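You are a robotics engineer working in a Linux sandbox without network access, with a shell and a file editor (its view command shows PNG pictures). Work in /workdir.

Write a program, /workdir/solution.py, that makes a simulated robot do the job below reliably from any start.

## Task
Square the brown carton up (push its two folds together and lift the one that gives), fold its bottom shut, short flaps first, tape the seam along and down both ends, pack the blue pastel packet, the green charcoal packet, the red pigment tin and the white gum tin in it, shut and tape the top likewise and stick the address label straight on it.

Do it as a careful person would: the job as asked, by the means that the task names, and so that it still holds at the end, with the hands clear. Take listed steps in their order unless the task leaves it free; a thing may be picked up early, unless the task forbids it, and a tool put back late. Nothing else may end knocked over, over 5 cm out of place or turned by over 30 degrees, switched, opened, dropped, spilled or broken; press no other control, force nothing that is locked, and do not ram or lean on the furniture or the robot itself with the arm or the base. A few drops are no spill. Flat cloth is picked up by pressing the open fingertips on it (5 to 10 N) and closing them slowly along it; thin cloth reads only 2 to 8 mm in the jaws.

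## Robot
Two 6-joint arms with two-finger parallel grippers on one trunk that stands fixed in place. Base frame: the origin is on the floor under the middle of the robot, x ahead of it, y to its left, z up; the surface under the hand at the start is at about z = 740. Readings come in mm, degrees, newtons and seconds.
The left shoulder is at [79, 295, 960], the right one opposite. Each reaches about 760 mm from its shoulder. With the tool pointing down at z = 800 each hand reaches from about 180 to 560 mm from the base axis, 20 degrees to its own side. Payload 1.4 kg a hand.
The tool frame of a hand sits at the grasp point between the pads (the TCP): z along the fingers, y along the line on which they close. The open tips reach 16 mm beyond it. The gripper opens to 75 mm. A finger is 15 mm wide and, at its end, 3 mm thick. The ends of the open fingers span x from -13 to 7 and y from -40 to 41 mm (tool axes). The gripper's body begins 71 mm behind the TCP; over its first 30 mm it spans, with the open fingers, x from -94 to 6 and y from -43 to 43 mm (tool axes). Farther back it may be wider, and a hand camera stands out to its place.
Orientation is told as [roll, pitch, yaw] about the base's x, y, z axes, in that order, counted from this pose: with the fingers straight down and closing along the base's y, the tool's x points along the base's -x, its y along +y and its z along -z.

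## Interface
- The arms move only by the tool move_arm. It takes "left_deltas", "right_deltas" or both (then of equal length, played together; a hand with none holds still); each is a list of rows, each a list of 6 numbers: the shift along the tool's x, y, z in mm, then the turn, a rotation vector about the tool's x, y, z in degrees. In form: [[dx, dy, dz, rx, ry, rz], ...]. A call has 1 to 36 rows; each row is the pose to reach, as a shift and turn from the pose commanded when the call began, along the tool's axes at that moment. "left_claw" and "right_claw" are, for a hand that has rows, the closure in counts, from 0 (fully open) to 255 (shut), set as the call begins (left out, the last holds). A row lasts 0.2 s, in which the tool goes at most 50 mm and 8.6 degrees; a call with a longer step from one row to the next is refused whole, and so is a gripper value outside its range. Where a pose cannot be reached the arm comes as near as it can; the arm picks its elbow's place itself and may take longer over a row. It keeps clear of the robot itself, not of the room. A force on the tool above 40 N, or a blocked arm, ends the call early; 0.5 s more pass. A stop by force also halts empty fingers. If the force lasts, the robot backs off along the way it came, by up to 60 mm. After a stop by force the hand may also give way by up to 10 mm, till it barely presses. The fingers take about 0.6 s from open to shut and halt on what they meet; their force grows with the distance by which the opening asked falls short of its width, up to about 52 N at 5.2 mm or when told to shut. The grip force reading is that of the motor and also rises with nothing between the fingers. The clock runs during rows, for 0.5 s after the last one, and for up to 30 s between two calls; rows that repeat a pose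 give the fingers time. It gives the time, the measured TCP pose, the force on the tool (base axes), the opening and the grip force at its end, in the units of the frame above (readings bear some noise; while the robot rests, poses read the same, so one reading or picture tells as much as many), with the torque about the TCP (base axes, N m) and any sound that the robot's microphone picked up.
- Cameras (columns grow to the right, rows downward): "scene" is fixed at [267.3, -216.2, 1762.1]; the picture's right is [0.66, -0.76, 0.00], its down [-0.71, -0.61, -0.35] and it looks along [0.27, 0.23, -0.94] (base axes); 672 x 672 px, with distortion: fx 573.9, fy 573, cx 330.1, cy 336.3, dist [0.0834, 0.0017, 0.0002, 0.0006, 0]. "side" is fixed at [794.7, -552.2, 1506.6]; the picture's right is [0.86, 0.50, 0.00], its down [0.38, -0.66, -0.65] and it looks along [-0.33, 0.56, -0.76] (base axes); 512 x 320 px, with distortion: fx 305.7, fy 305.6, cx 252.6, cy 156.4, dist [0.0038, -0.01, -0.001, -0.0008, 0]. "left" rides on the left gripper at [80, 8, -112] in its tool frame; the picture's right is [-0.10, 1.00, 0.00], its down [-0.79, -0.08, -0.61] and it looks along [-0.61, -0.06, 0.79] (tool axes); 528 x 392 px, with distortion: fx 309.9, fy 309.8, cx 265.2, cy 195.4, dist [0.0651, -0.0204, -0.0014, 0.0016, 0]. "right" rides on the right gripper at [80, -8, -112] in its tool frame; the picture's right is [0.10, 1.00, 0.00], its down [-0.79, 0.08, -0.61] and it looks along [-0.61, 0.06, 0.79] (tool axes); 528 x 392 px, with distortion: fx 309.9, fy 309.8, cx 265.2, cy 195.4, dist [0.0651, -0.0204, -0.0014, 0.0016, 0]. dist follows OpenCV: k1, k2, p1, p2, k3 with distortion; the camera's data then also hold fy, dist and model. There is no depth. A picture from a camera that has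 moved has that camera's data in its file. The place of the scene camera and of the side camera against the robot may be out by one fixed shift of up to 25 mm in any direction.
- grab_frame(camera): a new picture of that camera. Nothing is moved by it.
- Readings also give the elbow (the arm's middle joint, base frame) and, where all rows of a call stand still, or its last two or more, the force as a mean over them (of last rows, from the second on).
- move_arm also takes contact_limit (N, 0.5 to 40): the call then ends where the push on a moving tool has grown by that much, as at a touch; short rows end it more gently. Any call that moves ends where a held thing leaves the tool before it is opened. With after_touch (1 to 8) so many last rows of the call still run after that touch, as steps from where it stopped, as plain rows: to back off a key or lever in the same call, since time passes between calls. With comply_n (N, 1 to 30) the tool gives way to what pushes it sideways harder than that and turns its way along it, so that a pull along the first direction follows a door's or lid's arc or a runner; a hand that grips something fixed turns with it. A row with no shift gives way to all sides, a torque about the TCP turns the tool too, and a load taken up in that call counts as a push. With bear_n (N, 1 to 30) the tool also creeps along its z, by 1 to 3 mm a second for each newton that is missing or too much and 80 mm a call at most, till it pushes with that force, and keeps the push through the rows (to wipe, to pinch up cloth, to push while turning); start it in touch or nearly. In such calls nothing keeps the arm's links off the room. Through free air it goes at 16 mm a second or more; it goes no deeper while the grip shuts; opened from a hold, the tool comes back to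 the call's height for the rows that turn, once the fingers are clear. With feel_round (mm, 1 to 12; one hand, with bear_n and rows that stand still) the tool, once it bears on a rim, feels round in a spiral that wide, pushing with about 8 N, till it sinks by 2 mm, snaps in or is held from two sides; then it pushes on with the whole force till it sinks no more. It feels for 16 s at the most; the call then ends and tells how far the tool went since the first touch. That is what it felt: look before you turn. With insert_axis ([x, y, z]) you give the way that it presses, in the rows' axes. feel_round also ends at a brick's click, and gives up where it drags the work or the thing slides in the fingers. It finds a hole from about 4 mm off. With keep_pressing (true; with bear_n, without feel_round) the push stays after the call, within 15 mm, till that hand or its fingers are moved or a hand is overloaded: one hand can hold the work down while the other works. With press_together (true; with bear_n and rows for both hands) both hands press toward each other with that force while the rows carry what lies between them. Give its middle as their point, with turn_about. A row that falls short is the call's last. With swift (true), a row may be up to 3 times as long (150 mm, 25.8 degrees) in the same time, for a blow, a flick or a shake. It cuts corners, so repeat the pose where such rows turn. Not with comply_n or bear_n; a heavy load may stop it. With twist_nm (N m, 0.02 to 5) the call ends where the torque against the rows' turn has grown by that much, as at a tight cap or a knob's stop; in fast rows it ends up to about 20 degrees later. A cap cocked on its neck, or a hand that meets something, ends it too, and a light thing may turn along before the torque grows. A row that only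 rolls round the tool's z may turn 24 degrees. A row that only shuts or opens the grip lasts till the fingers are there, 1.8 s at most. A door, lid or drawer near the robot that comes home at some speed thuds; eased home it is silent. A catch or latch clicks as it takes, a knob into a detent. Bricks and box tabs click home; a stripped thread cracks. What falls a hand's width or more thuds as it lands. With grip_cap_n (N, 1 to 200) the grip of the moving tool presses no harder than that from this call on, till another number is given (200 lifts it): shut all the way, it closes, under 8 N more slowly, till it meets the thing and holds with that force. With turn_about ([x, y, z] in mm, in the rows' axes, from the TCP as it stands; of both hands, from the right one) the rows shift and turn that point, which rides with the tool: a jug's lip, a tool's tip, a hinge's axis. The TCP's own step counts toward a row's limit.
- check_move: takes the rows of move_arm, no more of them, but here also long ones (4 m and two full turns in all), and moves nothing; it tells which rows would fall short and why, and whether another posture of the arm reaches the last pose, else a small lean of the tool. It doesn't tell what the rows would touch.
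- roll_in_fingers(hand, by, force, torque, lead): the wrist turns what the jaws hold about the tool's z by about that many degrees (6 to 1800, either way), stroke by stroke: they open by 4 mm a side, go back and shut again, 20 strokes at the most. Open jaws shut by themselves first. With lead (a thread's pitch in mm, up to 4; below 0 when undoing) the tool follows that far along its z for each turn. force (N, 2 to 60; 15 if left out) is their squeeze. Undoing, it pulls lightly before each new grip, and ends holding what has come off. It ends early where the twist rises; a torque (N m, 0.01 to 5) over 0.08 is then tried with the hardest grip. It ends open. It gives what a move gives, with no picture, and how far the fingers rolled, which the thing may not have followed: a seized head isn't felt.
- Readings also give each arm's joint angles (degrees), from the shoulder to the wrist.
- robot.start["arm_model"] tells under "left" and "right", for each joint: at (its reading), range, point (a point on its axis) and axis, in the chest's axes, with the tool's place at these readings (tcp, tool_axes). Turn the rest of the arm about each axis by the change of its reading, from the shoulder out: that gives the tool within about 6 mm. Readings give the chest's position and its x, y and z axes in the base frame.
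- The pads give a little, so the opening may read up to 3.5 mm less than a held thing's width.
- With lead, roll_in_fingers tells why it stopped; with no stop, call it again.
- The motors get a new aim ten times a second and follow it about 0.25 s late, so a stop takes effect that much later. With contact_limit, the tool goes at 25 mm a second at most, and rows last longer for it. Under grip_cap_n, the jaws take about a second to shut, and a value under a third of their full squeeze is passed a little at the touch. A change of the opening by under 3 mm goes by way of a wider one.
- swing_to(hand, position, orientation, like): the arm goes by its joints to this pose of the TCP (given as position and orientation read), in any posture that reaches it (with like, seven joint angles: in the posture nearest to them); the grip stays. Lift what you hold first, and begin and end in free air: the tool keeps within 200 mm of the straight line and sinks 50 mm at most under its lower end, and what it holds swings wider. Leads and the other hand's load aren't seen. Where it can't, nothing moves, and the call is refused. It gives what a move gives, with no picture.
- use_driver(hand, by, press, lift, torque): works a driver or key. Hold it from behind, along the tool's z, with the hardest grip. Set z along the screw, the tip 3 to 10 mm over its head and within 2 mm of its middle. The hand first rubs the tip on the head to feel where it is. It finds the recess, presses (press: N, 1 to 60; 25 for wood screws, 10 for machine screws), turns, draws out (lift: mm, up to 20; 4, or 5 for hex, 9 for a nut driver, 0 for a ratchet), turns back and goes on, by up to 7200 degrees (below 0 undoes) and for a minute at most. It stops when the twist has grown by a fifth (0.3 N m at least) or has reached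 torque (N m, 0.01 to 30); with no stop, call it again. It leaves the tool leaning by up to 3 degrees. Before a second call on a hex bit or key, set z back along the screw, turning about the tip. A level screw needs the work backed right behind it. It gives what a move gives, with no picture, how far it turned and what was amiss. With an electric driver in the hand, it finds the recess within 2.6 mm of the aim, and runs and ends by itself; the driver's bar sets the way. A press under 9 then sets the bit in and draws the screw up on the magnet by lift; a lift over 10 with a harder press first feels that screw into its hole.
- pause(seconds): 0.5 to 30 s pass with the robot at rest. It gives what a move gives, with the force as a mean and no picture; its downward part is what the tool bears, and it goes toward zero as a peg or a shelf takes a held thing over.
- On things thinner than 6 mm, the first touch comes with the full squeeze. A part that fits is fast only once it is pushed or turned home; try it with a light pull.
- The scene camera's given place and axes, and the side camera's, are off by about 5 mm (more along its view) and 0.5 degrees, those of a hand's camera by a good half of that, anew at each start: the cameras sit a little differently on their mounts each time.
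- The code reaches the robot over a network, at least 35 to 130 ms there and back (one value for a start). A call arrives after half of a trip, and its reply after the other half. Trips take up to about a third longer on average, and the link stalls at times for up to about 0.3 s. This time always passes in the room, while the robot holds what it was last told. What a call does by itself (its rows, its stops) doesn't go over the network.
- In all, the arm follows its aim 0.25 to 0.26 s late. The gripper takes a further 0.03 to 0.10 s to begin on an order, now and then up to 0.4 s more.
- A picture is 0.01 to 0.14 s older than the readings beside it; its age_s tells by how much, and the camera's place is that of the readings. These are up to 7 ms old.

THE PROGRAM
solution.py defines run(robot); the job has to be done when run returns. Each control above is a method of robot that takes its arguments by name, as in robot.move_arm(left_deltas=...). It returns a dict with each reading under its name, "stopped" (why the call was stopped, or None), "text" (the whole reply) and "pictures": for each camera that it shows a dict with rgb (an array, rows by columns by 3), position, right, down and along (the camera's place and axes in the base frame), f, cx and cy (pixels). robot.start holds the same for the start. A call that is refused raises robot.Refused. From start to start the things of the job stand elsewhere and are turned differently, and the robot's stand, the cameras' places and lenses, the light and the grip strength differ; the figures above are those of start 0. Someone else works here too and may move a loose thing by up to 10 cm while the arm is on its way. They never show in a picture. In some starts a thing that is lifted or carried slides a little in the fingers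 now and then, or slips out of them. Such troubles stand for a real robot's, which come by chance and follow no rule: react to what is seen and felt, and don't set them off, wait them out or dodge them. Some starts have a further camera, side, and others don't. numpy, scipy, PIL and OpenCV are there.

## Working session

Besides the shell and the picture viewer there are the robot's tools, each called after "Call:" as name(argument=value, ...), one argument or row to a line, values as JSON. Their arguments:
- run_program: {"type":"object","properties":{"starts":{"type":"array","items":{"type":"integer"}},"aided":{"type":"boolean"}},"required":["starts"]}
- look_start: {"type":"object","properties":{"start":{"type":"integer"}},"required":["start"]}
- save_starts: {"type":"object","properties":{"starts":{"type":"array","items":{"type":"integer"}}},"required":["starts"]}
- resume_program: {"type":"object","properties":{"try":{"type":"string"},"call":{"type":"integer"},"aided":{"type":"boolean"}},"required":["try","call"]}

Start 0 reads:
time_s: 0.0
left_position: [323.2, 226.9, 957.0]
left_orientation: [-0.2, 0.0, -0.6]
left_ft_force: [0.3, 0.7, -0.1]
left_moment: [0.01, -0.03, -0.01]
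left_opening: 75.1
left_gripper_force: 0.0
left_joint angles: [13.4, 9.7, 0.0, 99.3, 71.0, 89.8, 12.8]
left_elbow: [123.1, 284.8, 1219.9]
right_position: [267.6, -57.8, 956.7]
right_orientation: [-0.4, -0.7, 1.0]
right_ft_force: [0.1, 0.6, 0.3]
right_moment: [0.01, -0.01, 0.02]
right_opening: 75.1
right_gripper_force: 0.0
right_joint angles: [44.3, 17.0, 0.0, 90.2, 72.5, 90.7, 43.3]
right_elbow: [129.1, -232.0, 1211.8]
chest position: [0.1, -0.1, 960.1]
chest axes: [[1.0, -0.0002, 0.0], [0.0002, 1.0, 0.0], [0.0, 0.0, 1.0]]
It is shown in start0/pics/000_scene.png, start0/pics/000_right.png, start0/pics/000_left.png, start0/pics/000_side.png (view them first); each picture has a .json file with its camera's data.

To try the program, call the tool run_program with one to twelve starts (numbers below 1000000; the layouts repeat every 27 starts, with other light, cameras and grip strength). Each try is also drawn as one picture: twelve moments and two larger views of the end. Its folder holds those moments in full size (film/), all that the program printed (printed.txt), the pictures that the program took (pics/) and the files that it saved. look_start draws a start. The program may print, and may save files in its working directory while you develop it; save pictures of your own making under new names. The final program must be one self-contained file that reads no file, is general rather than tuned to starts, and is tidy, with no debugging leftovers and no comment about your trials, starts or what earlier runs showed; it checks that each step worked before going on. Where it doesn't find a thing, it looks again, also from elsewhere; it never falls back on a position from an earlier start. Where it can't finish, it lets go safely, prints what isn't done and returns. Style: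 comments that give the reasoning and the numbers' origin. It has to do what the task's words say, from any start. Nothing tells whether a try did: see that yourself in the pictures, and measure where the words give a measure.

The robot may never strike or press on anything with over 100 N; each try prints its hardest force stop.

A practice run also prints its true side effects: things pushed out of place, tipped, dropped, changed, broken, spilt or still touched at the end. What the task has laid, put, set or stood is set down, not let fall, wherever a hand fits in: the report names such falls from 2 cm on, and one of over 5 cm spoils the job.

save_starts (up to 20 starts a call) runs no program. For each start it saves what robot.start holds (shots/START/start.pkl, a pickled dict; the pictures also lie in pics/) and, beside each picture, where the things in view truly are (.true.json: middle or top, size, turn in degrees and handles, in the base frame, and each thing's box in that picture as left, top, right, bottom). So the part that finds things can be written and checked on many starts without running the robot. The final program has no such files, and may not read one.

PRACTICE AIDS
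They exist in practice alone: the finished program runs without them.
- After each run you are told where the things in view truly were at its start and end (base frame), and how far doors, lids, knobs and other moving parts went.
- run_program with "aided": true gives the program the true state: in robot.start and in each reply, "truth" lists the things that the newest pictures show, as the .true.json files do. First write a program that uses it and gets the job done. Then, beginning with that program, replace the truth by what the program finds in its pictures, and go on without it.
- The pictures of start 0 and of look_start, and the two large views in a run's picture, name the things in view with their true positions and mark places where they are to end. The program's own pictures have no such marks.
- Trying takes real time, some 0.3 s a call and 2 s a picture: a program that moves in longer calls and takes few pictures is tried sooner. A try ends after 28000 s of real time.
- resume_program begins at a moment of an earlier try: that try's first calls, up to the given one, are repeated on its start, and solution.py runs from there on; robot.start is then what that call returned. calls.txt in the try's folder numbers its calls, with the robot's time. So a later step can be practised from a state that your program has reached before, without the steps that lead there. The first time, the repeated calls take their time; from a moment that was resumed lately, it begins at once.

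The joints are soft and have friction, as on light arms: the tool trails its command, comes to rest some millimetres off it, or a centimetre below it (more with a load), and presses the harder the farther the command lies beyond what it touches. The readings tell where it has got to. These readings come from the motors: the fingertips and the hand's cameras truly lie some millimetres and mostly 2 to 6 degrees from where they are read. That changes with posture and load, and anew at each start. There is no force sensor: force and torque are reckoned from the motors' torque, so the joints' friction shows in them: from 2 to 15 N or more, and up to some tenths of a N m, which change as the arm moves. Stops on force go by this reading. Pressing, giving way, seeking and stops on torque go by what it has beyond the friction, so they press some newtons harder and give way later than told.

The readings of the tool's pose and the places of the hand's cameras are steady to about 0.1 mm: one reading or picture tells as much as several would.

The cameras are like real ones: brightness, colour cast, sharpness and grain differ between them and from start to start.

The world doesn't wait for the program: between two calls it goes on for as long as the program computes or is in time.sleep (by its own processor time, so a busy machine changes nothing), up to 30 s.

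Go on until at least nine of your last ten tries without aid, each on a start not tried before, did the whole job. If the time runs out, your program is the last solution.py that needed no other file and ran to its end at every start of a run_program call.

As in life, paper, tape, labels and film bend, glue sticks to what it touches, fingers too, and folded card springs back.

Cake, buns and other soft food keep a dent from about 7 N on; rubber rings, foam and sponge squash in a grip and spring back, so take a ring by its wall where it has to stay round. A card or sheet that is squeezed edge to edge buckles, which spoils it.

```bash
cd /workdir; ls -laR . | head -50; nproc; free -g; python3 -V
```

```text
.:
total 16
drwxr-xr-x  4 agent agent 4096 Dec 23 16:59 .
drwxr-xr-x 22 root  root  4096 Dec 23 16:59 ..
drwxr-xr-x  2 agent agent 4096 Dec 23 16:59 pics
drwxr-xr-x  3 agent agent 4096 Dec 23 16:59 start0

./pics:
total 8
drwxr-xr-x 2 agent agent 4096 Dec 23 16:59 .
drwxr-xr-x 4 agent agent 4096 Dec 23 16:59 ..

./start0:
total 12
drwxr-xr-x 3 agent agent 4096 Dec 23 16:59 .
drwxr-xr-x 4 agent agent 4096 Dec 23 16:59 ..
drwxr-xr-x 2 agent agent 4096 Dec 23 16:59 pics

./start0/pics:
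total 1416
drwxr-xr-x 2 agent agent   4096 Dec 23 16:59 .
drwxr-xr-x 3 agent agent   4096 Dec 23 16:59 ..
-rw-r--r-- 1 agent agent    275 Jan  1  1970 000_left.json
-rw-r--r-- 1 agent agent 302228 Jan  1  1970 000_left.png
-rw-r--r-- 1 agent agent    274 Jan  1  1970 000_right.json
-rw-r--r-- 1 agent agent 250423 Jan  1  1970 000_right.png
-rw-r--r-- 1 agent agent    271 Jan  1  1970 000_scene.json
-rw-r--r-- 1 agent agent 611490 Jan  1  1970 000_scene.png
-rw-r--r-- 1 agent agent    272 Jan  1  1970 000_side.json
-rw-r--r-- 1 agent agent 252144 Jan  1  1970 000_side.png
2
               total        used        free      shared  buff/cache   available
Mem:               3           0           3           0           0           3
Swap:              0           0           0
Python 3.13.15
```

View /workdir/start0/pics/000_scene.png

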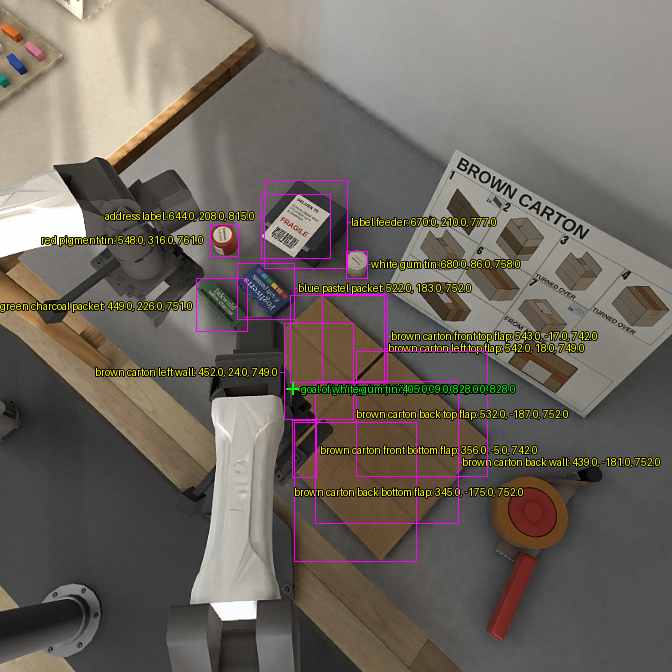

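View /workdir/start0/pics/000_right.png

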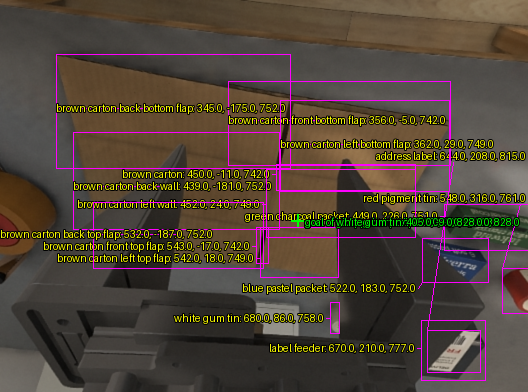

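View /workdir/start0/pics/000_left.png

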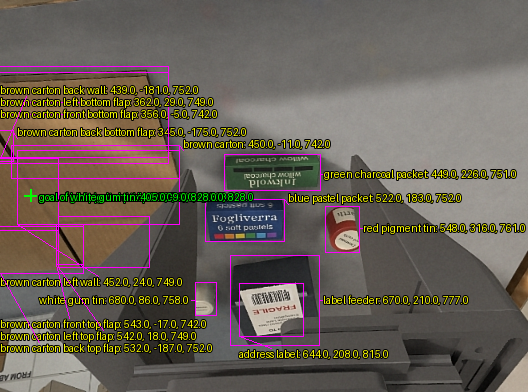

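View /workdir/start0/pics/000_side.png

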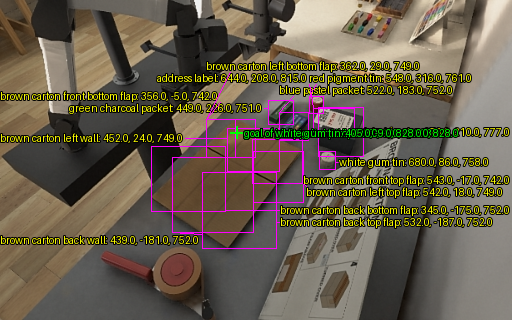

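Call:
save_starts(
  starts=[0,1,2,3,4,5,6,7,8,9,10,11,12,13,14,15,16,17,18,19],
)

```text
shots/0: start.pkl, pics/000_scene.true.json, pics/000_right.true.json, pics/000_left.true.json, pics/000_side.true.json
shots/1: start.pkl, pics/000_scene.true.json, pics/000_right.true.json, pics/000_left.true.json, pics/000_side.true.json
shots/2: start.pkl, pics/000_scene.true.json, pics/000_right.true.json, pics/000_left.true.json, pics/000_side.true.json
shots/3: start.pkl, pics/000_scene.true.json, pics/000_right.true.json, pics/000_left.true.json, pics/000_side.true.json
shots/4: start.pkl, pics/000_scene.true.json, pics/000_right.true.json, pics/000_left.true.json, pics/000_side.true.json
shots/5: start.pkl, pics/000_scene.true.json, pics/000_right.true.json, pics/000_left.true.json, pics/000_side.true.json
shots/6: start.pkl, pics/000_scene.true.json, pics/000_right.true.json, pics/000_left.true.json, pics/000_side.true.json
shots/7: start.pkl, pics/000_scene.true.json, pics/000_right.true.json, pics/000_left.true.json, pics/000_side.true.json
shots/8: start.pkl, pics/000_scene.true.json, pics/000_right.true.json, pics/000_left.true.json, pics/000_side.true.json
shots/9: start.pkl, pics/000_scene.true.json, pics/000_right.true.json, pics/000_left.true.json, pics/000_side.true.json
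shots/10: start.pkl, pics/000_scene.true.json, pics/000_right.true.json, pics/000_left.true.json, pics/000_side.true.json
shots/11: start.pkl, pics/000_scene.true.json, pics/000_right.true.json, pics/000_left.true.json, pics/000_side.true.json
shots/12: start.pkl, pics/000_scene.true.json, pics/000_right.true.json, pics/000_left.true.json, pics/000_side.true.json
shots/13: start.pkl, pics/000_scene.true.json, pics/000_right.true.json, pics/000_left.true.json, pics/000_side.true.json
shots/14: start.pkl, pics/000_scene.true.json, pics/000_right.true.json, pics/000_left.true.json, pics/000_side.true.json
shots/15: start.pkl, pics/000_scene.true.json, pics/000_right.true.json, pics/000_left.true.json, pics/000_side.true.json
shots/16: start.pkl, pics/000_scene.true.json, pics/000_right.true.json, pics/000_left.true.json, pics/000_side.true.json
shots/17: start.pkl, pics/000_scene.true.json, pics/000_right.true.json, pics/000_left.true.json, pics/000_side.true.json
shots/18: start.pkl, pics/000_scene.true.json, pics/000_right.true.json, pics/000_left.true.json, pics/000_side.true.json
shots/19: start.pkl, pics/000_scene.true.json, pics/000_right.true.json, pics/000_left.true.json, pics/000_side.true.json
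```

```bash
cd /workdir; cat start0/pics/*.json; ls shots shots/0 shots/0/pics; pip list 2>/dev/null
```

```text
{"position": [243.2, 236.4, 1068.4], "right": [0.1075, 0.9942, -0.0023], "down": [0.7855, -0.0834, 0.6131], "along": [0.6094, -0.0677, -0.79], "f": 309.9, "cx": 265.2, "cy": 195.4, "fy": 309.8, "dist": [0.0651, -0.0204, -0.0014, 0.0016, 0], "model": "radial", "age_s": 0.039}{"position": [185.1, -66.6, 1066.8], "right": [-0.1152, 0.9933, -0.0072], "down": [0.7773, 0.0946, 0.622], "along": [0.6185, 0.0661, -0.783], "f": 309.9, "cx": 265.2, "cy": 195.4, "fy": 309.8, "dist": [0.0651, -0.0204, -0.0014, 0.0016, 0], "model": "radial", "age_s": 0.042}{"position": [267.3, -216.2, 1762.1], "right": [0.6551, -0.7555, 0.0], "down": [-0.7072, -0.6132, -0.352], "along": [0.266, 0.2306, -0.936], "f": 573.9, "cx": 330.1, "cy": 336.3, "fy": 573.0, "dist": [0.0834, 0.0017, 0.0002, 0.0006, 0], "model": "radial", "age_s": 0.056}{"position": [794.7, -552.2, 1506.6], "right": [0.8649, 0.502, 0.0], "down": [0.3818, -0.6578, -0.6492], "along": [-0.3259, 0.5615, -0.7606], "f": 305.7, "cx": 252.6, "cy": 156.4, "fy": 305.6, "dist": [0.0038, -0.01, -0.001, -0.0008, 0], "model": "radial", "age_s": 0.039}shots:
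0
1
10
11
12
13
14
15
16
17
18
19
2
3
4
5
6
7
8
9

shots/0:
pics
start.pkl

shots/0/pics:
000_left.json
000_left.png
000_left.true.json
000_right.json
000_right.png
000_right.true.json
000_scene.json
000_scene.png
000_scene.true.json
000_side.json
000_side.png
000_side.true.json
```

```bash
cd /workdir; cat shots/0/pics/000_scene.true.json; python3 -c "
import pickle
s=pickle.load(open('shots/0/start.pkl','rb'))
for k,v in s.items():
    if k=='pictures':
        for c,p in v.items(): print(c,{a:(b.shape if hasattr(b,'shape') else b) for a,b in p.items()})
    else: print(k,repr(v))
"; python3 -c "import cv2,scipy,numpy,PIL; print(cv2.__version__,scipy.__version__,numpy.__version__)"; python3 -c "import matplotlib; print(matplotlib.__version__)"; which gcc g++
```

```text
{"time_s": 0.0, "things": [{"name": "brown carton", "centre": [450.0, -11.0, 742.0], "size": [240.0, 101.0, 4.0], "yaw": -94.0, "tilt": 0, "foot_top_z": [740.0, 743.0]}, {"name": "blue pastel packet", "centre": [522.0, 183.0, 752.0], "size": [100.0, 54.0, 24.0], "yaw": 84.0, "tilt": 0, "foot_top_z": [740.0, 764.0], "box": [237, 263, 294, 319]}, {"name": "brown carton inside", "top": [405.0, -9.0, 828.0], "size": [228.0, 158.0], "yaw": -94.0}, {"name": "green charcoal packet", "centre": [449.0, 226.0, 751.0], "size": [110.0, 34.0, 22.0], "yaw": -95.0, "tilt": 0, "foot_top_z": [740.0, 762.0], "box": [196, 278, 247, 331]}, {"name": "red pigment tin", "centre": [548.0, 316.0, 761.0], "size": [48.0, 48.0, 42.0], "yaw": -129.0, "tilt": 0, "foot_top_z": [740.0, 782.0], "box": [210, 224, 238, 256]}, {"name": "white gum tin", "centre": [680.0, 86.0, 758.0], "size": [42.0, 42.0, 36.0], "yaw": 86.0, "tilt": 0, "foot_top_z": [740.0, 776.0], "box": [346, 251, 367, 278]}, {"name": "address label", "centre": [644.0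, 208.0, 815.0], "size": [76.0, 114.0, 0.0], "yaw": -85.0, "tilt": 0, "foot_top_z": [814.0, 816.0], "box": [261, 194, 330, 258]}, {"name": "brown carton front bottom flap", "centre": [356.0, -5.0, 742.0], "handles": [[324.0, 36.0, 742.0]], "moves": "turns", "axis": [0.06, 1.0, 0.0], "pivot": [399.0, -8.0, 742.0], "now": 0.0, "shut_open": [90.0, 0.0], "box": [292, 420, 316, 477]}, {"name": "brown carton back bottom flap", "centre": [345.0, -175.0, 752.0], "handles": [[308.0, -212.0, 752.0]], "moves": "turns", "axis": [-0.06, -1.0, 0.0], "pivot": [388.0, -178.0, 752.0], "now": 0.0, "shut_open": [90.0, 0.0], "box": [294, 422, 416, 561]}, {"name": "brown carton left bottom flap", "centre": [362.0, 29.0, 749.0], "handles": [[326.0, 4.0, 750.0]], "moves": "turns", "axis": [-0.06, -1.0, 0.03], "pivot": [405.0, 27.0, 749.0], "now": 0.0, "shut_open": [90.0, 0.0]}, {"name": "brown carton back wall", "centre": [439.0, -181.0, 752.0], "moves": "turns", "axis": [-1.0, 0.06, 0.0], "pivot": [431.0, -301.0, 750.0], "now": 178.0, "shut_open": [90.0, 0.0], "box": [315, 381, 458, 523]}, {"name": "brown carton left wall", "centre": [452.0, 24.0, 749.0], "moves": "turns", "axis": [-1.0, 0.06, 0.0], "pivot": [446.0, -61.0, 750.0], "now": 2.0, "shut_open": [90.0, 0.0], "box": [284, 323, 353, 419]}, {"name": "brown carton front top flap", "centre": [543.0, -17.0, 742.0], "handles": [[578.0, -20.0, 742.0]], "moves": "turns", "axis": [-0.06, -1.0, 0.0], "pivot": [500.0, -15.0, 742.0], "now": 0.0, "shut_open": [90.0, 0.0], "box": [322, 294, 387, 382]}, {"name": "brown carton left top flap", "centre": [542.0, 18.0, 749.0], "handles": [[576.0, 16.0, 749.0]], "moves": "turns", "axis": [0.06, 1.0, -0.03], "pivot": [499.0, 21.0, 749.0], "now": 0.0, "shut_open": [90.0, 0.0], "box": [290, 295, 384, 382]},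 {"name": "brown carton back top flap", "centre": [532.0, -187.0, 752.0], "handles": [[567.0, -189.0, 752.0]], "moves": "turns", "axis": [0.06, 1.0, 0.0], "pivot": [489.0, -184.0, 752.0], "now": 0.0, "shut_open": [90.0, 0.0], "box": [356, 351, 487, 476]}, {"name": "label feeder", "centre": [670.0, 210.0, 777.0], "size": [120.0, 118.0, 75.0], "yaw": -85.0, "tilt": 0, "foot_top_z": [740.0, 815.0], "box": [264, 180, 347, 268]}]}stopped None
text 'time_s: 0.0\nleft_position: [323.2, 226.9, 957.0]\nleft_orientation: [-0.2, 0.0, -0.6]\nleft_ft_force: [0.3, 0.7, -0.1]\nleft_moment: [0.01, -0.03, -0.01]\nleft_opening: 75.1\nleft_gripper_force: 0.0\nleft_joint angles: [13.4, 9.7, 0.0, 99.3, 71.0, 89.8, 12.8]\nleft_elbow: [123.1, 284.8, 1219.9]\nright_position: [267.6, -57.8, 956.7]\nright_orientation: [-0.4, -0.7, 1.0]\nright_ft_force: [0.1, 0.6, 0.3]\nright_moment: [0.01, -0.01, 0.02]\nright_opening: 75.1\nright_gripper_force: 0.0\nright_joint angles: [44.3, 17.0, 0.0, 90.2, 72.5, 90.7, 43.3]\nright_elbow: [129.1, -232.0, 1211.8]\nchest position: [0.1, -0.1, 960.1]\nchest axes: [[1.0, -0.0002, 0.0], [0.0002, 1.0, 0.0], [0.0, 0.0, 1.0]]'
time_s 0.0
left_position [323.2, 226.9, 957.0]
left_orientation [-0.2, 0.0, -0.6]
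left_ft_force [0.3, 0.7, -0.1]
left_moment [0.01, -0.03, -0.01]
left_opening 75.1
left_gripper_force 0.0
left_joint angles [13.4, 9.7, 0.0, 99.3, 71.0, 89.8, 12.8]
left_elbow [123.1, 284.8, 1219.9]
right_position [267.6, -57.8, 956.7]
right_orientation [-0.4, -0.7, 1.0]
right_ft_force [0.1, 0.6, 0.3]
right_moment [0.01, -0.01, 0.02]
right_opening 75.1
right_gripper_force 0.0
right_joint angles [44.3, 17.0, 0.0, 90.2, 72.5, 90.7, 43.3]
right_elbow [129.1, -232.0, 1211.8]
chest position [0.1, -0.1, 960.1]
chest axes [[1.0, -0.0002, 0.0], [0.0002, 1.0, 0.0], [0.0, 0.0, 1.0]]
scene {'position': (3,), 'right': (3,), 'down': (3,), 'along': (3,), 'f': 573.9, 'cx': 330.1, 'cy': 336.3, 'fy': 573.0, 'dist': (5,), 'model': 'radial', 'age_s': 0.056, 'rgb': (672, 672, 3)}
right {'position': (3,), 'right': (3,), 'down': (3,), 'along': (3,), 'f': 309.9, 'cx': 265.2, 'cy': 195.4, 'fy': 309.8, 'dist': (5,), 'model': 'radial', 'age_s': 0.042, 'rgb': (392, 528, 3)}
left {'position': (3,), 'right': (3,), 'down': (3,), 'along': (3,), 'f': 309.9, 'cx': 265.2, 'cy': 195.4, 'fy': 309.8, 'dist': (5,), 'model': 'radial', 'age_s': 0.039, 'rgb': (392, 528, 3)}
side {'position': (3,), 'right': (3,), 'down': (3,), 'along': (3,), 'f': 305.7, 'cx': 252.6, 'cy': 156.4, 'fy': 305.6, 'dist': (5,), 'model': 'radial', 'age_s': 0.039, 'rgb': (320, 512, 3)}
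arm_model {'left': {'at': [13.38, 9.7, 0.0, 99.26, 71.01, 89.84, 12.78], 'range': [[-148.0, 173.0], [-88.0, 118.0], [0.0, 0.0], [2.0, 175.0], [-88.0, 88.0], [2.0, 178.0], [-118.0, 118.0]], 'point': [[60.0, 300.0, -40.9], [79.5, 295.3, 0.0], [79.5, 295.3, 0.0], [122.7, 285.1, 260.2], [367.1, 226.9, 237.4], [405.6, 217.8, 163.4], [367.1, 226.8, 128.1]], 'axis': [[0.0, 0.0, -1.0], [0.2314, 0.9728, 0.0], [0.0, 0.0, 0.0], [0.2314, 0.9728, 0.0], [0.2314, 0.9728, 0.0], [0.9729, -0.2314, 0.0005], [0.0002, 0.0028, 1.0]], 'slides': [False, False, False, False, False, False, False], 'tcp': [323.1, 226.9, -2.9], 'tool_axes': [[-0.9999, 0.0105, 0.0001], [0.0105, 0.9999, -0.0028], [-0.0002, -0.0028, -1.0]]}, 'right': {'at': [44.33, 16.99, 0.0, 90.23, 72.53, 90.73, 43.33], 'range': [[-148.0, 173.0], [-88.0, 118.0], [0.0, 0.0], [2.0, 175.0], [-88.0, 88.0], [2.0, 178.0], [-118.0, 118.0]], 'point': [[60.0, -300.0, -40.9], [74.3, -286.0, 0.0], [74.3, -286.0, 0.0], [129.5, -232.1, 252.5], [309.5, -56.2, 237.3], [338.1, -28.3, 163.5], [310.2, -56.2, 128.0]], 'axis': [[0.0, 0.0, 1.0], [-0.6988, 0.7153, 0.0], [0.0, 0.0, 0.0], [-0.6988, 0.7153, 0.0], [-0.6988, 0.7153, 0.0], [-0.7153, -0.6988, -0.0045], [0.0121, -0.006, -0.9999]], 'slides': [False, False, False, False, False, False, False], 'tcp': [267.8, -57.7, -3.5], 'tool_axes': [[-0.9998, -0.0174, -0.012], [-0.0174, 0.9998, -0.0062], [0.0121, -0.006, -0.9999]]}}
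4.12.0 1.16.1 2.3.5Traceback (most recent call last):
  File "<string>", line 1, in <module>
    import matplotlib; print(matplotlib.__version__)
    ^^^^^^^^^^^^^^^^^
ModuleNotFoundError: No module named 'matplotlib'
which: no gcc in (/usr/local/sbin:/usr/local/bin:/usr/sbin:/usr/bin:/sbin:/bin)
which: no g++ in (/usr/local/sbin:/usr/local/bin:/usr/sbin:/usr/bin:/sbin:/bin)
```

Call:
save_starts(
  starts=[20,21,22,23,24,25,26,27,28,29,30,31,32,33,34,35,36,37,38,39],
)

```text
shots/20: start.pkl, pics/000_scene.true.json, pics/000_right.true.json, pics/000_left.true.json, pics/000_side.true.json
shots/21: start.pkl, pics/000_scene.true.json, pics/000_right.true.json, pics/000_left.true.json, pics/000_side.true.json
shots/22: start.pkl, pics/000_scene.true.json, pics/000_right.true.json, pics/000_left.true.json, pics/000_side.true.json
shots/23: start.pkl, pics/000_scene.true.json, pics/000_right.true.json, pics/000_left.true.json, pics/000_side.true.json
shots/24: start.pkl, pics/000_scene.true.json, pics/000_right.true.json, pics/000_left.true.json, pics/000_side.true.json
shots/25: start.pkl, pics/000_scene.true.json, pics/000_right.true.json, pics/000_left.true.json, pics/000_side.true.json
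shots/26: start.pkl, pics/000_scene.true.json, pics/000_right.true.json, pics/000_left.true.json, pics/000_side.true.json
shots/27: start.pkl, pics/000_scene.true.json, pics/000_right.true.json, pics/000_left.true.json, pics/000_side.true.json
shots/28: start.pkl, pics/000_scene.true.json, pics/000_right.true.json, pics/000_left.true.json, pics/000_side.true.json
shots/29: start.pkl, pics/000_scene.true.json, pics/000_right.true.json, pics/000_left.true.json, pics/000_side.true.json
shots/30: start.pkl, pics/000_scene.true.json, pics/000_right.true.json, pics/000_left.true.json, pics/000_side.true.json
shots/31: start.pkl, pics/000_scene.true.json, pics/000_right.true.json, pics/000_left.true.json, pics/000_side.true.json
shots/32: start.pkl, pics/000_scene.true.json, pics/000_right.true.json, pics/000_left.true.json, pics/000_side.true.json
shots/33: start.pkl, pics/000_scene.true.json, pics/000_right.true.json, pics/000_left.true.json, pics/000_side.true.json
shots/34: start.pkl, pics/000_scene.true.json, pics/000_right.true.json, pics/000_left.true.json, pics/000_side.true.json
shots/35: start.pkl, pics/000_scene.true.json, pics/000_right.true.json, pics/000_left.true.json, pics/000_side.true.json
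shots/36: start.pkl, pics/000_scene.true.json, pics/000_right.true.json, pics/000_left.true.json, pics/000_side.true.json
shots/37: start.pkl, pics/000_scene.true.json, pics/000_right.true.json, pics/000_left.true.json, pics/000_side.true.json
shots/38: start.pkl, pics/000_scene.true.json, pics/000_right.true.json, pics/000_left.true.json, pics/000_side.true.json
shots/39: start.pkl, pics/000_scene.true.json, pics/000_right.true.json, pics/000_left.true.json, pics/000_side.true.json
```

```bash
cd /workdir; mkdir -p v; python3 -c "
import cv2,pickle,numpy as np
s=pickle.load(open('shots/0/start.pkl','rb'))
im=s['pictures']['scene']['rgb'][:,:,::-1]
cv2.imwrite('v/a.png',cv2.resize(im[130:660,150:672],None,fx=2,fy=2,interpolation=cv2.INTER_CUBIC))
ims=[]
for i in range(12):
    s=pickle.load(open(f'shots/{i}/start.pkl','rb'))
    im=cv2.resize(s['pictures']['scene']['rgb'][:,:,::-1],(448,448),interpolation=cv2.INTER_AREA).copy()
    cv2.putText(im,str(i),(5,25),0,0.8,(0,255,255),2)
    ims.append(im)
cv2.imwrite('v/b.png',np.vstack([np.hstack(ims[k:k+4]) for k in (0,4,8)]))
"
```

```text
(no output)
```

View /workdir/v/a.png

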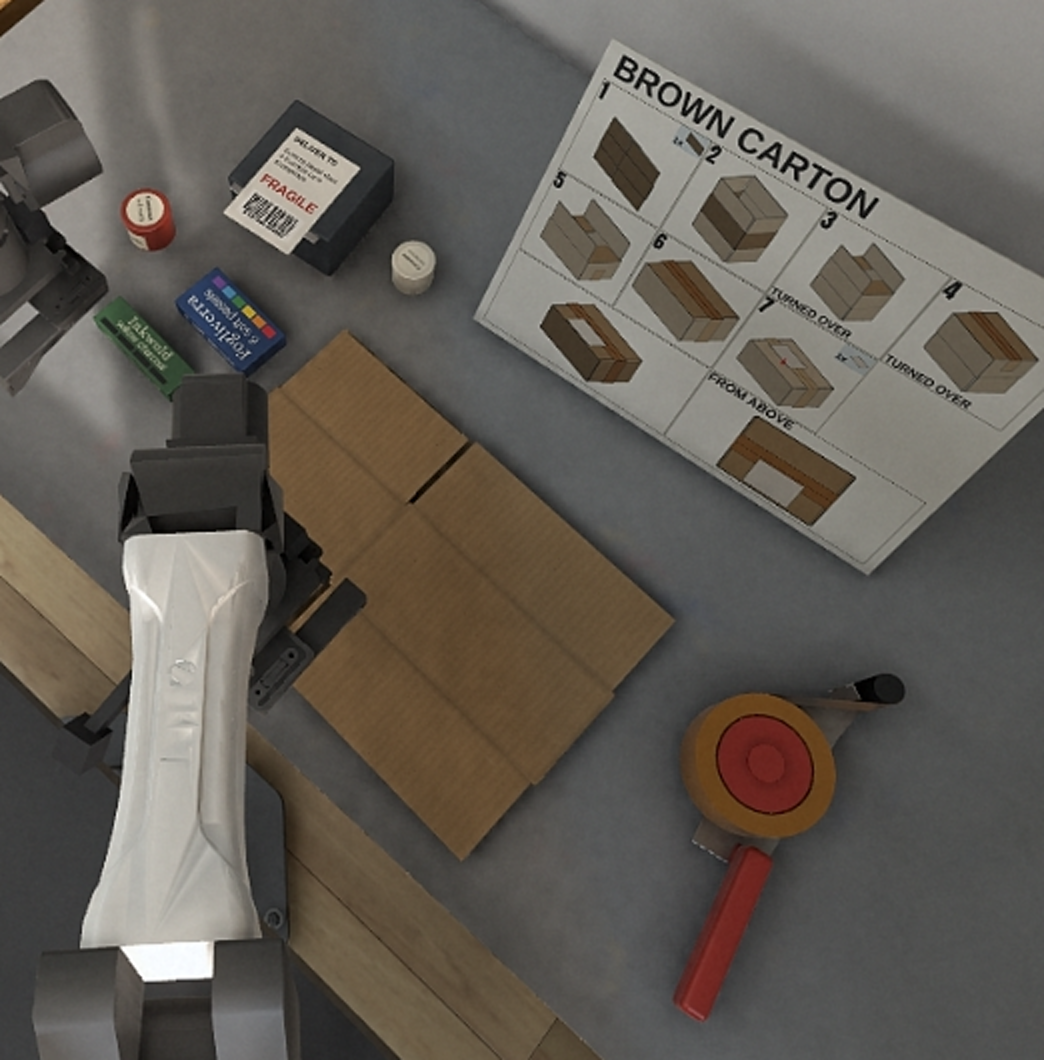

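View /workdir/v/b.png

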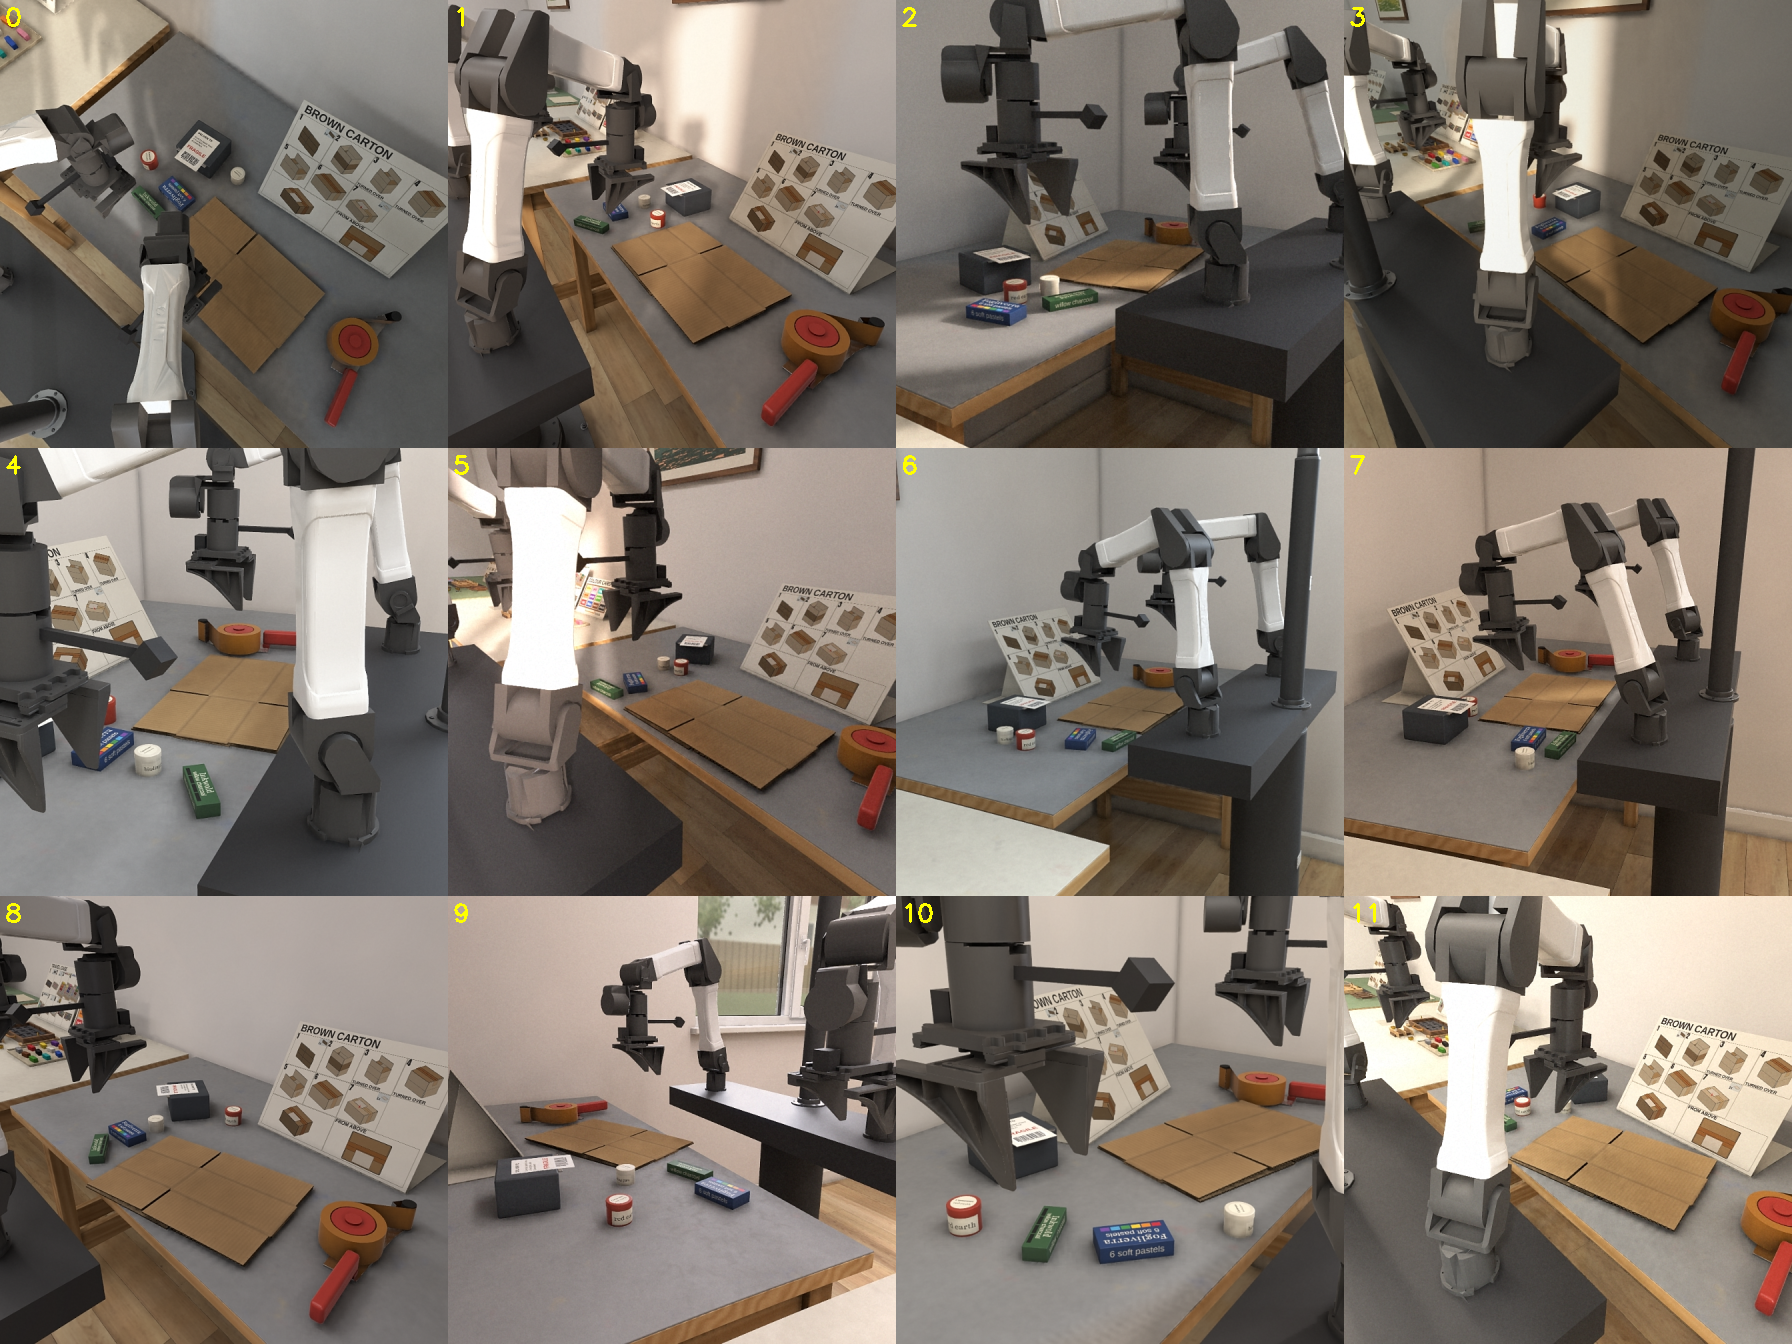

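```bash
cd /workdir; cat > tab.py <<'E'
import json,glob,pickle,numpy as np
names=set()
for i in range(40):
    T={}
    for f in glob.glob(f'shots/{i}/pics/*.true.json'):
        for t in json.load(open(f))['things']:
            T.setdefault(t['name'],t); names.add(t['name'])
    s=pickle.load(open(f'shots/{i}/start.pkl','rb'))
    def f(n):
        t=T.get(n)
        if not t: return '-'
        return '%d,%d/%d'%(t['centre'][0],t['centre'][1],t.get('yaw',0))
    print(i,'side' in s['pictures'],[int(x) for x in s['pictures']['scene']['position']],*[f(n) for n in ['brown carton','blue pastel packet','green charcoal packet','red pigment tin','white gum tin','label feeder','address label']], T['brown carton']['size'] if 'brown carton' in T else '', T.get('brown carton',{}).get('foot_top_z'), [ (k,T[k]['centre'],T[k].get('size'),T[k].get('yaw')) for k in T if 'tape' in k])
print(names)
E
python3 tab.py
```

```text
0 True [267, -216, 1762] 450,-11/-94 522,183/84 449,226/-95 548,316/-129 680,86/86 670,210/-85 644,208/-85 [240.0, 101.0, 4.0] [740.0, 743.0] []
1 True [72, -787, 1306] - 464,185/-95 363,136/-60 548,47/-84 572,182/19 - 670,105/-90  None []
2 True [-301, 1070, 1145] 508,-55/-80 513,327/-171 446,189/68 552,238/-94 530,159/63 - 641,187/-104 [240.0, 101.0, 4.0] [740.0, 743.0] []
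3 True [-141, -636, 1284] 459,-98/-93 471,99/3 336,248/-19 568,267/103 444,240/175 - 620,155/-90 [240.0, 101.0, 4.0] [740.0, 743.0] []
4 True [-16, 836, 1234] 355,-145/-89 486,71/-93 288,132/124 557,-44/37 394,92/-105 - 606,139/-104 [240.0, 101.0, 4.0] [740.0, 743.0] []
5 True [-44, -659, 1170] 515,-101/-89 484,115/65 400,133/95 655,101/-96 640,170/-20 - 763,154/-55 [240.0, 101.0, 4.0] [740.0, 743.0] []
6 True [-339, 1399, 1250] 455,-65/-90 427,185/106 335,150/-94 531,276/-90 603,266/-108 646,155/-90 620,155/-90 [240.0, 101.0, 4.0] [740.0, 743.0] []
7 True [-95, 1363, 1325] 405,-65/-90 365,145/-87 285,150/-94 587,13/-66 331,257/-75 596,155/-90 570,155/-90 [240.0, 101.0, 4.0] [740.0, 743.0] [('red tape gun', [424.0, -486.0, 769.0], [307.0, 125.0, 58.0], 10.0)]
8 True [-2, -850, 1289] 446,-180/-78 469,41/-90 380,20/56 734,-86/-86 549,23/138 - 659,73/-120 [240.0, 101.0, 4.0] [740.0, 743.0] []
9 True [808, 831, 1124] 407,-191/-63 366,185/-74 365,54/-69 585,180/-159 510,24/119 - 685,26/-98 [240.0, 101.0, 4.0] [740.0, 743.0] []
10 True [-21, 743, 1203] 474,-148/-106 386,170/48 497,222/118 610,267/-156 293,43/-49 - 682,83/-105 [240.0, 101.0, 4.0] [740.0, 743.0] []
11 True [-44, -616, 1253] 470,-51/-75 494,321/-180 387,198/-89 471,215/-36 574,146/-13 - 675,204/-114 [240.0, 101.0, 4.0] [740.0, 743.0] []
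12 True [-119, -750, 1286] 408,-218/-54 438,13/-91 331,89/-118 497,161/-65 524,-9/-179 - 652,63/-72 [240.0, 101.0, 4.0] [740.0, 743.0] []
13 True [528, 895, 1294] 323,-86/-71 396,153/-160 377,330/-97 561,-10/127 498,286/101 - 610,165/-53 [240.0, 101.0, 4.0] [740.0, 743.0] []
14 True [-62, -780, 1228] 493,-124/-90 410,220/149 308,154/74 573,207/168 539,49/-38 - 620,105/-90 [240.0, 101.0, 4.0] [740.0, 743.0] []
15 True [-87, -658, 1205] 503,-73/-83 523,331/20 421,214/-87 560,113/32 489,229/30 - 680,152/-95 [240.0, 101.0, 4.0] [740.0, 743.0] []
16 True [119, 809, 1171] 455,-15/-90 415,195/-87 352,282/-3 295,161/75 539,209/145 646,205/-90 620,205/-90 [240.0, 101.0, 4.0] [740.0, 743.0] []
17 True [-128, -803, 1186] 455,-165/-90 432,157/62 313,100/71 536,170/-88 633,-43/91 - 620,55/-90 [240.0, 101.0, 4.0] [740.0, 743.0] []
18 True [-58, -819, 1249] 506,-244/-97 561,-28/-117 421,-18/-85 580,130/151 501,95/158 - 716,-58/-77 [240.0, 101.0, 4.0] [740.0, 743.0] []
19 True [-15, -848, 1116] 505,-165/-90 465,45/-87 385,50/-94 431,172/148 341,-52/88 - 670,55/-90 [240.0, 101.0, 4.0] [740.0, 743.0] []
20 True [-97, 836, 1066] 484,-85/-100 449,238/94 341,206/-136 605,291/-144 546,99/-123 - 680,96/-76 [240.0, 101.0, 4.0] [740.0, 743.0] []
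21 True [-90, -789, 1212] 345,-164/-57 386,53/157 268,91/-112 432,147/-24 487,32/69 - 580,72/-77 [240.0, 101.0, 4.0] [740.0, 743.0] []
22 True [-164, -671, 1218] 454,-134/-66 396,67/-85 322,219/46 651,-51/-31 473,105/-148 - 592,184/-77 [240.0, 101.0, 4.0] [740.0, 743.0] []
23 True [-155, -760, 1308] 380,-234/-79 342,-8/-62 532,47/-82 380,151/69 431,3/91 - 659,20/-82 [240.0, 101.0, 4.0] [740.0, 743.0] []
24 True [-54, -653, 1087] 422,-66/-76 485,226/111 371,140/-116 594,139/-25 688,16/163 - 609,274/-74 [240.0, 101.0, 4.0] [740.0, 743.0] []
25 True [178, 753, 1177] 407,-102/-97 400,126/-97 312,226/-106 516,79/12 564,304/-19 - 597,106/-90 [240.0, 101.0, 4.0] [740.0, 743.0] []
26 True [-99, -817, 1234] 404,-208/-67 415,-5/-87 314,44/-86 604,138/-66 502,18/99 - 630,-23/-108 [240.0, 101.0, 4.0] [740.0, 743.0] []
27 True [-81, 713, 1047] 450,-11/-94 522,183/84 449,226/-95 548,316/-129 680,86/86 - 644,208/-85 [240.0, 101.0, 4.0] [740.0, 743.0] []
28 True [-356, -899, 1437] - 464,185/-95 363,136/-60 548,47/-84 572,182/19 - 670,105/-90  None []
29 True [679, 868, 1106] 508,-55/-80 513,327/-171 446,189/68 552,238/-94 530,159/63 667,181/-104 641,187/-104 [240.0, 101.0, 4.0] [740.0, 743.0] []
30 True [-216, 1386, 1376] 459,-98/-93 471,99/3 336,248/-19 568,267/103 444,240/175 - 620,155/-90 [240.0, 101.0, 4.0] [740.0, 743.0] []
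31 True [635, 900, 1174] 355,-145/-89 486,71/-93 288,132/124 557,-44/37 394,92/-105 - 606,139/-104 [240.0, 101.0, 4.0] [740.0, 743.0] [('red tape gun', [424.0, -536.0, 769.0], [307.0, 125.0, 58.0], 10.0)]
32 True [88, 1218, 1185] 515,-101/-89 484,115/65 400,133/95 655,101/-96 640,170/-20 - 763,154/-55 [240.0, 101.0, 4.0] [740.0, 743.0] []
33 True [317, 1324, 1300] 455,-65/-90 427,185/106 335,150/-94 531,276/-90 603,266/-108 - 620,155/-90 [240.0, 101.0, 4.0] [740.0, 743.0] []
34 True [-41, 746, 1053] 405,-65/-90 365,145/-87 285,150/-94 587,13/-66 331,257/-75 596,155/-90 570,155/-90 [240.0, 101.0, 4.0] [740.0, 743.0] []
35 True [-216, -744, 1160] 446,-180/-78 469,41/-90 380,20/56 734,-86/-86 549,23/138 - 659,73/-120 [240.0, 101.0, 4.0] [740.0, 743.0] []
36 True [61, -181, 1809] 407,-191/-63 366,185/-74 365,54/-69 585,180/-159 510,24/119 - 685,26/-98 [240.0, 101.0, 4.0] [740.0, 743.0] [('red tape gun', [474.0, -586.0, 769.0], [307.0, 125.0, 58.0], 10.0)]
37 True [48, -763, 1239] 474,-148/-106 386,170/48 497,222/118 610,267/-156 293,43/-49 - 682,83/-105 [240.0, 101.0, 4.0] [740.0, 743.0] []
38 True [129, -741, 1194] 470,-51/-75 494,321/-180 387,198/-89 471,215/-36 574,146/-13 - 675,204/-114 [240.0, 101.0, 4.0] [740.0, 743.0] []
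39 True [-184, -740, 1197] 408,-218/-54 438,13/-91 331,89/-118 497,161/-65 524,-9/-179 - 652,63/-72 [240.0, 101.0, 4.0] [740.0, 743.0] []
{'brown carton front top flap', 'brown carton left top flap', 'red pigment tin', 'red tape gun', 'address label', 'brown carton back wall', 'brown carton back top flap', 'brown carton left bottom flap', 'brown carton left wall', 'brown carton right bottom flap', 'brown carton', 'brown carton right wall', 'white gum tin', 'label feeder', 'green charcoal packet', 'brown carton inside', 'brown carton back bottom flap', 'blue pastel packet', 'brown carton right top flap', 'brown carton front bottom flap'}
```

```bash
cd /workdir; python3 - <<'E'
import json,glob
for i in (31,36,7,9):
    T={}
    for f in glob.glob(f'shots/{i}/pics/*.true.json'):
        for t in json.load(open(f))['things']:
            T.setdefault(t['name'],t)
    print(i)
    for k,t in T.items():
        if 'tape' in k or (i==9 and 'carton' in k): print({a:b for a,b in t.items() if a!='box'})
E
python3 -c "
import cv2,pickle,numpy as np
s=pickle.load(open('shots/10/start.pkl','rb'))
a=cv2.resize(s['pictures']['scene']['rgb'][:,:,::-1],None,fx=1.4,fy=1.4,interpolation=cv2.INTER_CUBIC)
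s=pickle.load(open('shots/8/start.pkl','rb'))
b=cv2.resize(s['pictures']['scene']['rgb'][:,:,::-1],None,fx=1.4,fy=1.4,interpolation=cv2.INTER_CUBIC)
cv2.imwrite('v/a.png',np.hstack([a,b]))
"
```

```text
31
{'name': 'red tape gun', 'centre': [424.0, -536.0, 769.0], 'size': [307.0, 125.0, 58.0], 'yaw': 10.0, 'tilt': 0, 'foot_top_z': [740.0, 798.0], 'handles': [[335.0, -569.0, 769.0]]}
36
{'name': 'red tape gun', 'centre': [474.0, -586.0, 769.0], 'size': [307.0, 125.0, 58.0], 'yaw': 10.0, 'tilt': 0, 'foot_top_z': [740.0, 798.0], 'handles': [[385.0, -619.0, 769.0]]}
7
{'name': 'red tape gun', 'centre': [424.0, -486.0, 769.0], 'size': [307.0, 125.0, 58.0], 'yaw': 10.0, 'tilt': 0, 'foot_top_z': [740.0, 798.0], 'handles': [[335.0, -519.0, 769.0]]}
9
{'name': 'brown carton', 'centre': [407.0, -191.0, 742.0], 'size': [240.0, 101.0, 4.0], 'yaw': -63.0, 'tilt': 0, 'foot_top_z': [740.0, 743.0]}
{'name': 'brown carton inside', 'top': [367.0, -211.0, 828.0], 'size': [228.0, 158.0], 'yaw': -63.0}
{'name': 'brown carton left bottom flap', 'centre': [311.0, -200.0, 749.0], 'handles': [[292.0, -240.0, 750.0]], 'moves': 'turns', 'axis': [0.45, -0.89, 0.03], 'pivot': [349.0, -180.0, 749.0], 'now': 0.0, 'shut_open': [90.0, 0.0]}
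{'name': 'brown carton front bottom flap', 'centre': [323.0, -233.0, 742.0], 'handles': [[275.0, -214.0, 742.0]], 'moves': 'turns', 'axis': [-0.45, 0.89, 0.0], 'pivot': [362.0, -213.0, 742.0], 'now': 0.0, 'shut_open': [90.0, 0.0]}
{'name': 'brown carton left wall', 'centre': [391.0, -159.0, 749.0], 'moves': 'turns', 'axis': [-0.89, -0.45, 0.0], 'pivot': [429.0, -235.0, 750.0], 'now': 2.0, 'shut_open': [90.0, 0.0]}
{'name': 'brown carton left top flap', 'centre': [472.0, -119.0, 749.0], 'handles': [[503.0, -103.0, 749.0]], 'moves': 'turns', 'axis': [-0.45, 0.89, -0.03], 'pivot': [433.0, -138.0, 749.0], 'now': 0.0, 'shut_open': [90.0, 0.0]}
{'name': 'brown carton front top flap', 'centre': [491.0, -148.0, 742.0], 'handles': [[522.0, -133.0, 742.0]], 'moves': 'turns', 'axis': [0.45, -0.89, 0.0], 'pivot': [452.0, -168.0, 742.0], 'now': 0.0, 'shut_open': [90.0, 0.0]}
{'name': 'brown carton back bottom flap', 'centre': [400.0, -385.0, 752.0], 'handles': [[386.0, -435.0, 752.0]], 'moves': 'turns', 'axis': [0.45, -0.89, 0.0], 'pivot': [438.0, -365.0, 752.0], 'now': 0.0, 'shut_open': [90.0, 0.0]}
{'name': 'brown carton back wall', 'centre': [484.0, -342.0, 752.0], 'moves': 'turns', 'axis': [-0.89, -0.45, 0.0], 'pivot': [538.0, -449.0, 750.0], 'now': 178.0, 'shut_open': [90.0, 0.0]}
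{'name': 'brown carton back top flap', 'centre': [567.0, -300.0, 752.0], 'handles': [[598.0, -284.0, 752.0]], 'moves': 'turns', 'axis': [-0.45, 0.89, 0.0], 'pivot': [529.0, -319.0, 752.0], 'now': 0.0, 'shut_open': [90.0, 0.0]}
{'name': 'brown carton right top flap', 'centre': [580.0, -333.0, 745.0], 'handles': [[611.0, -318.0, 745.0]], 'moves': 'turns', 'axis': [0.45, -0.89, 0.03], 'pivot': [541.0, -353.0, 745.0], 'now': -0.0, 'shut_open': [90.0, 0.0]}
```

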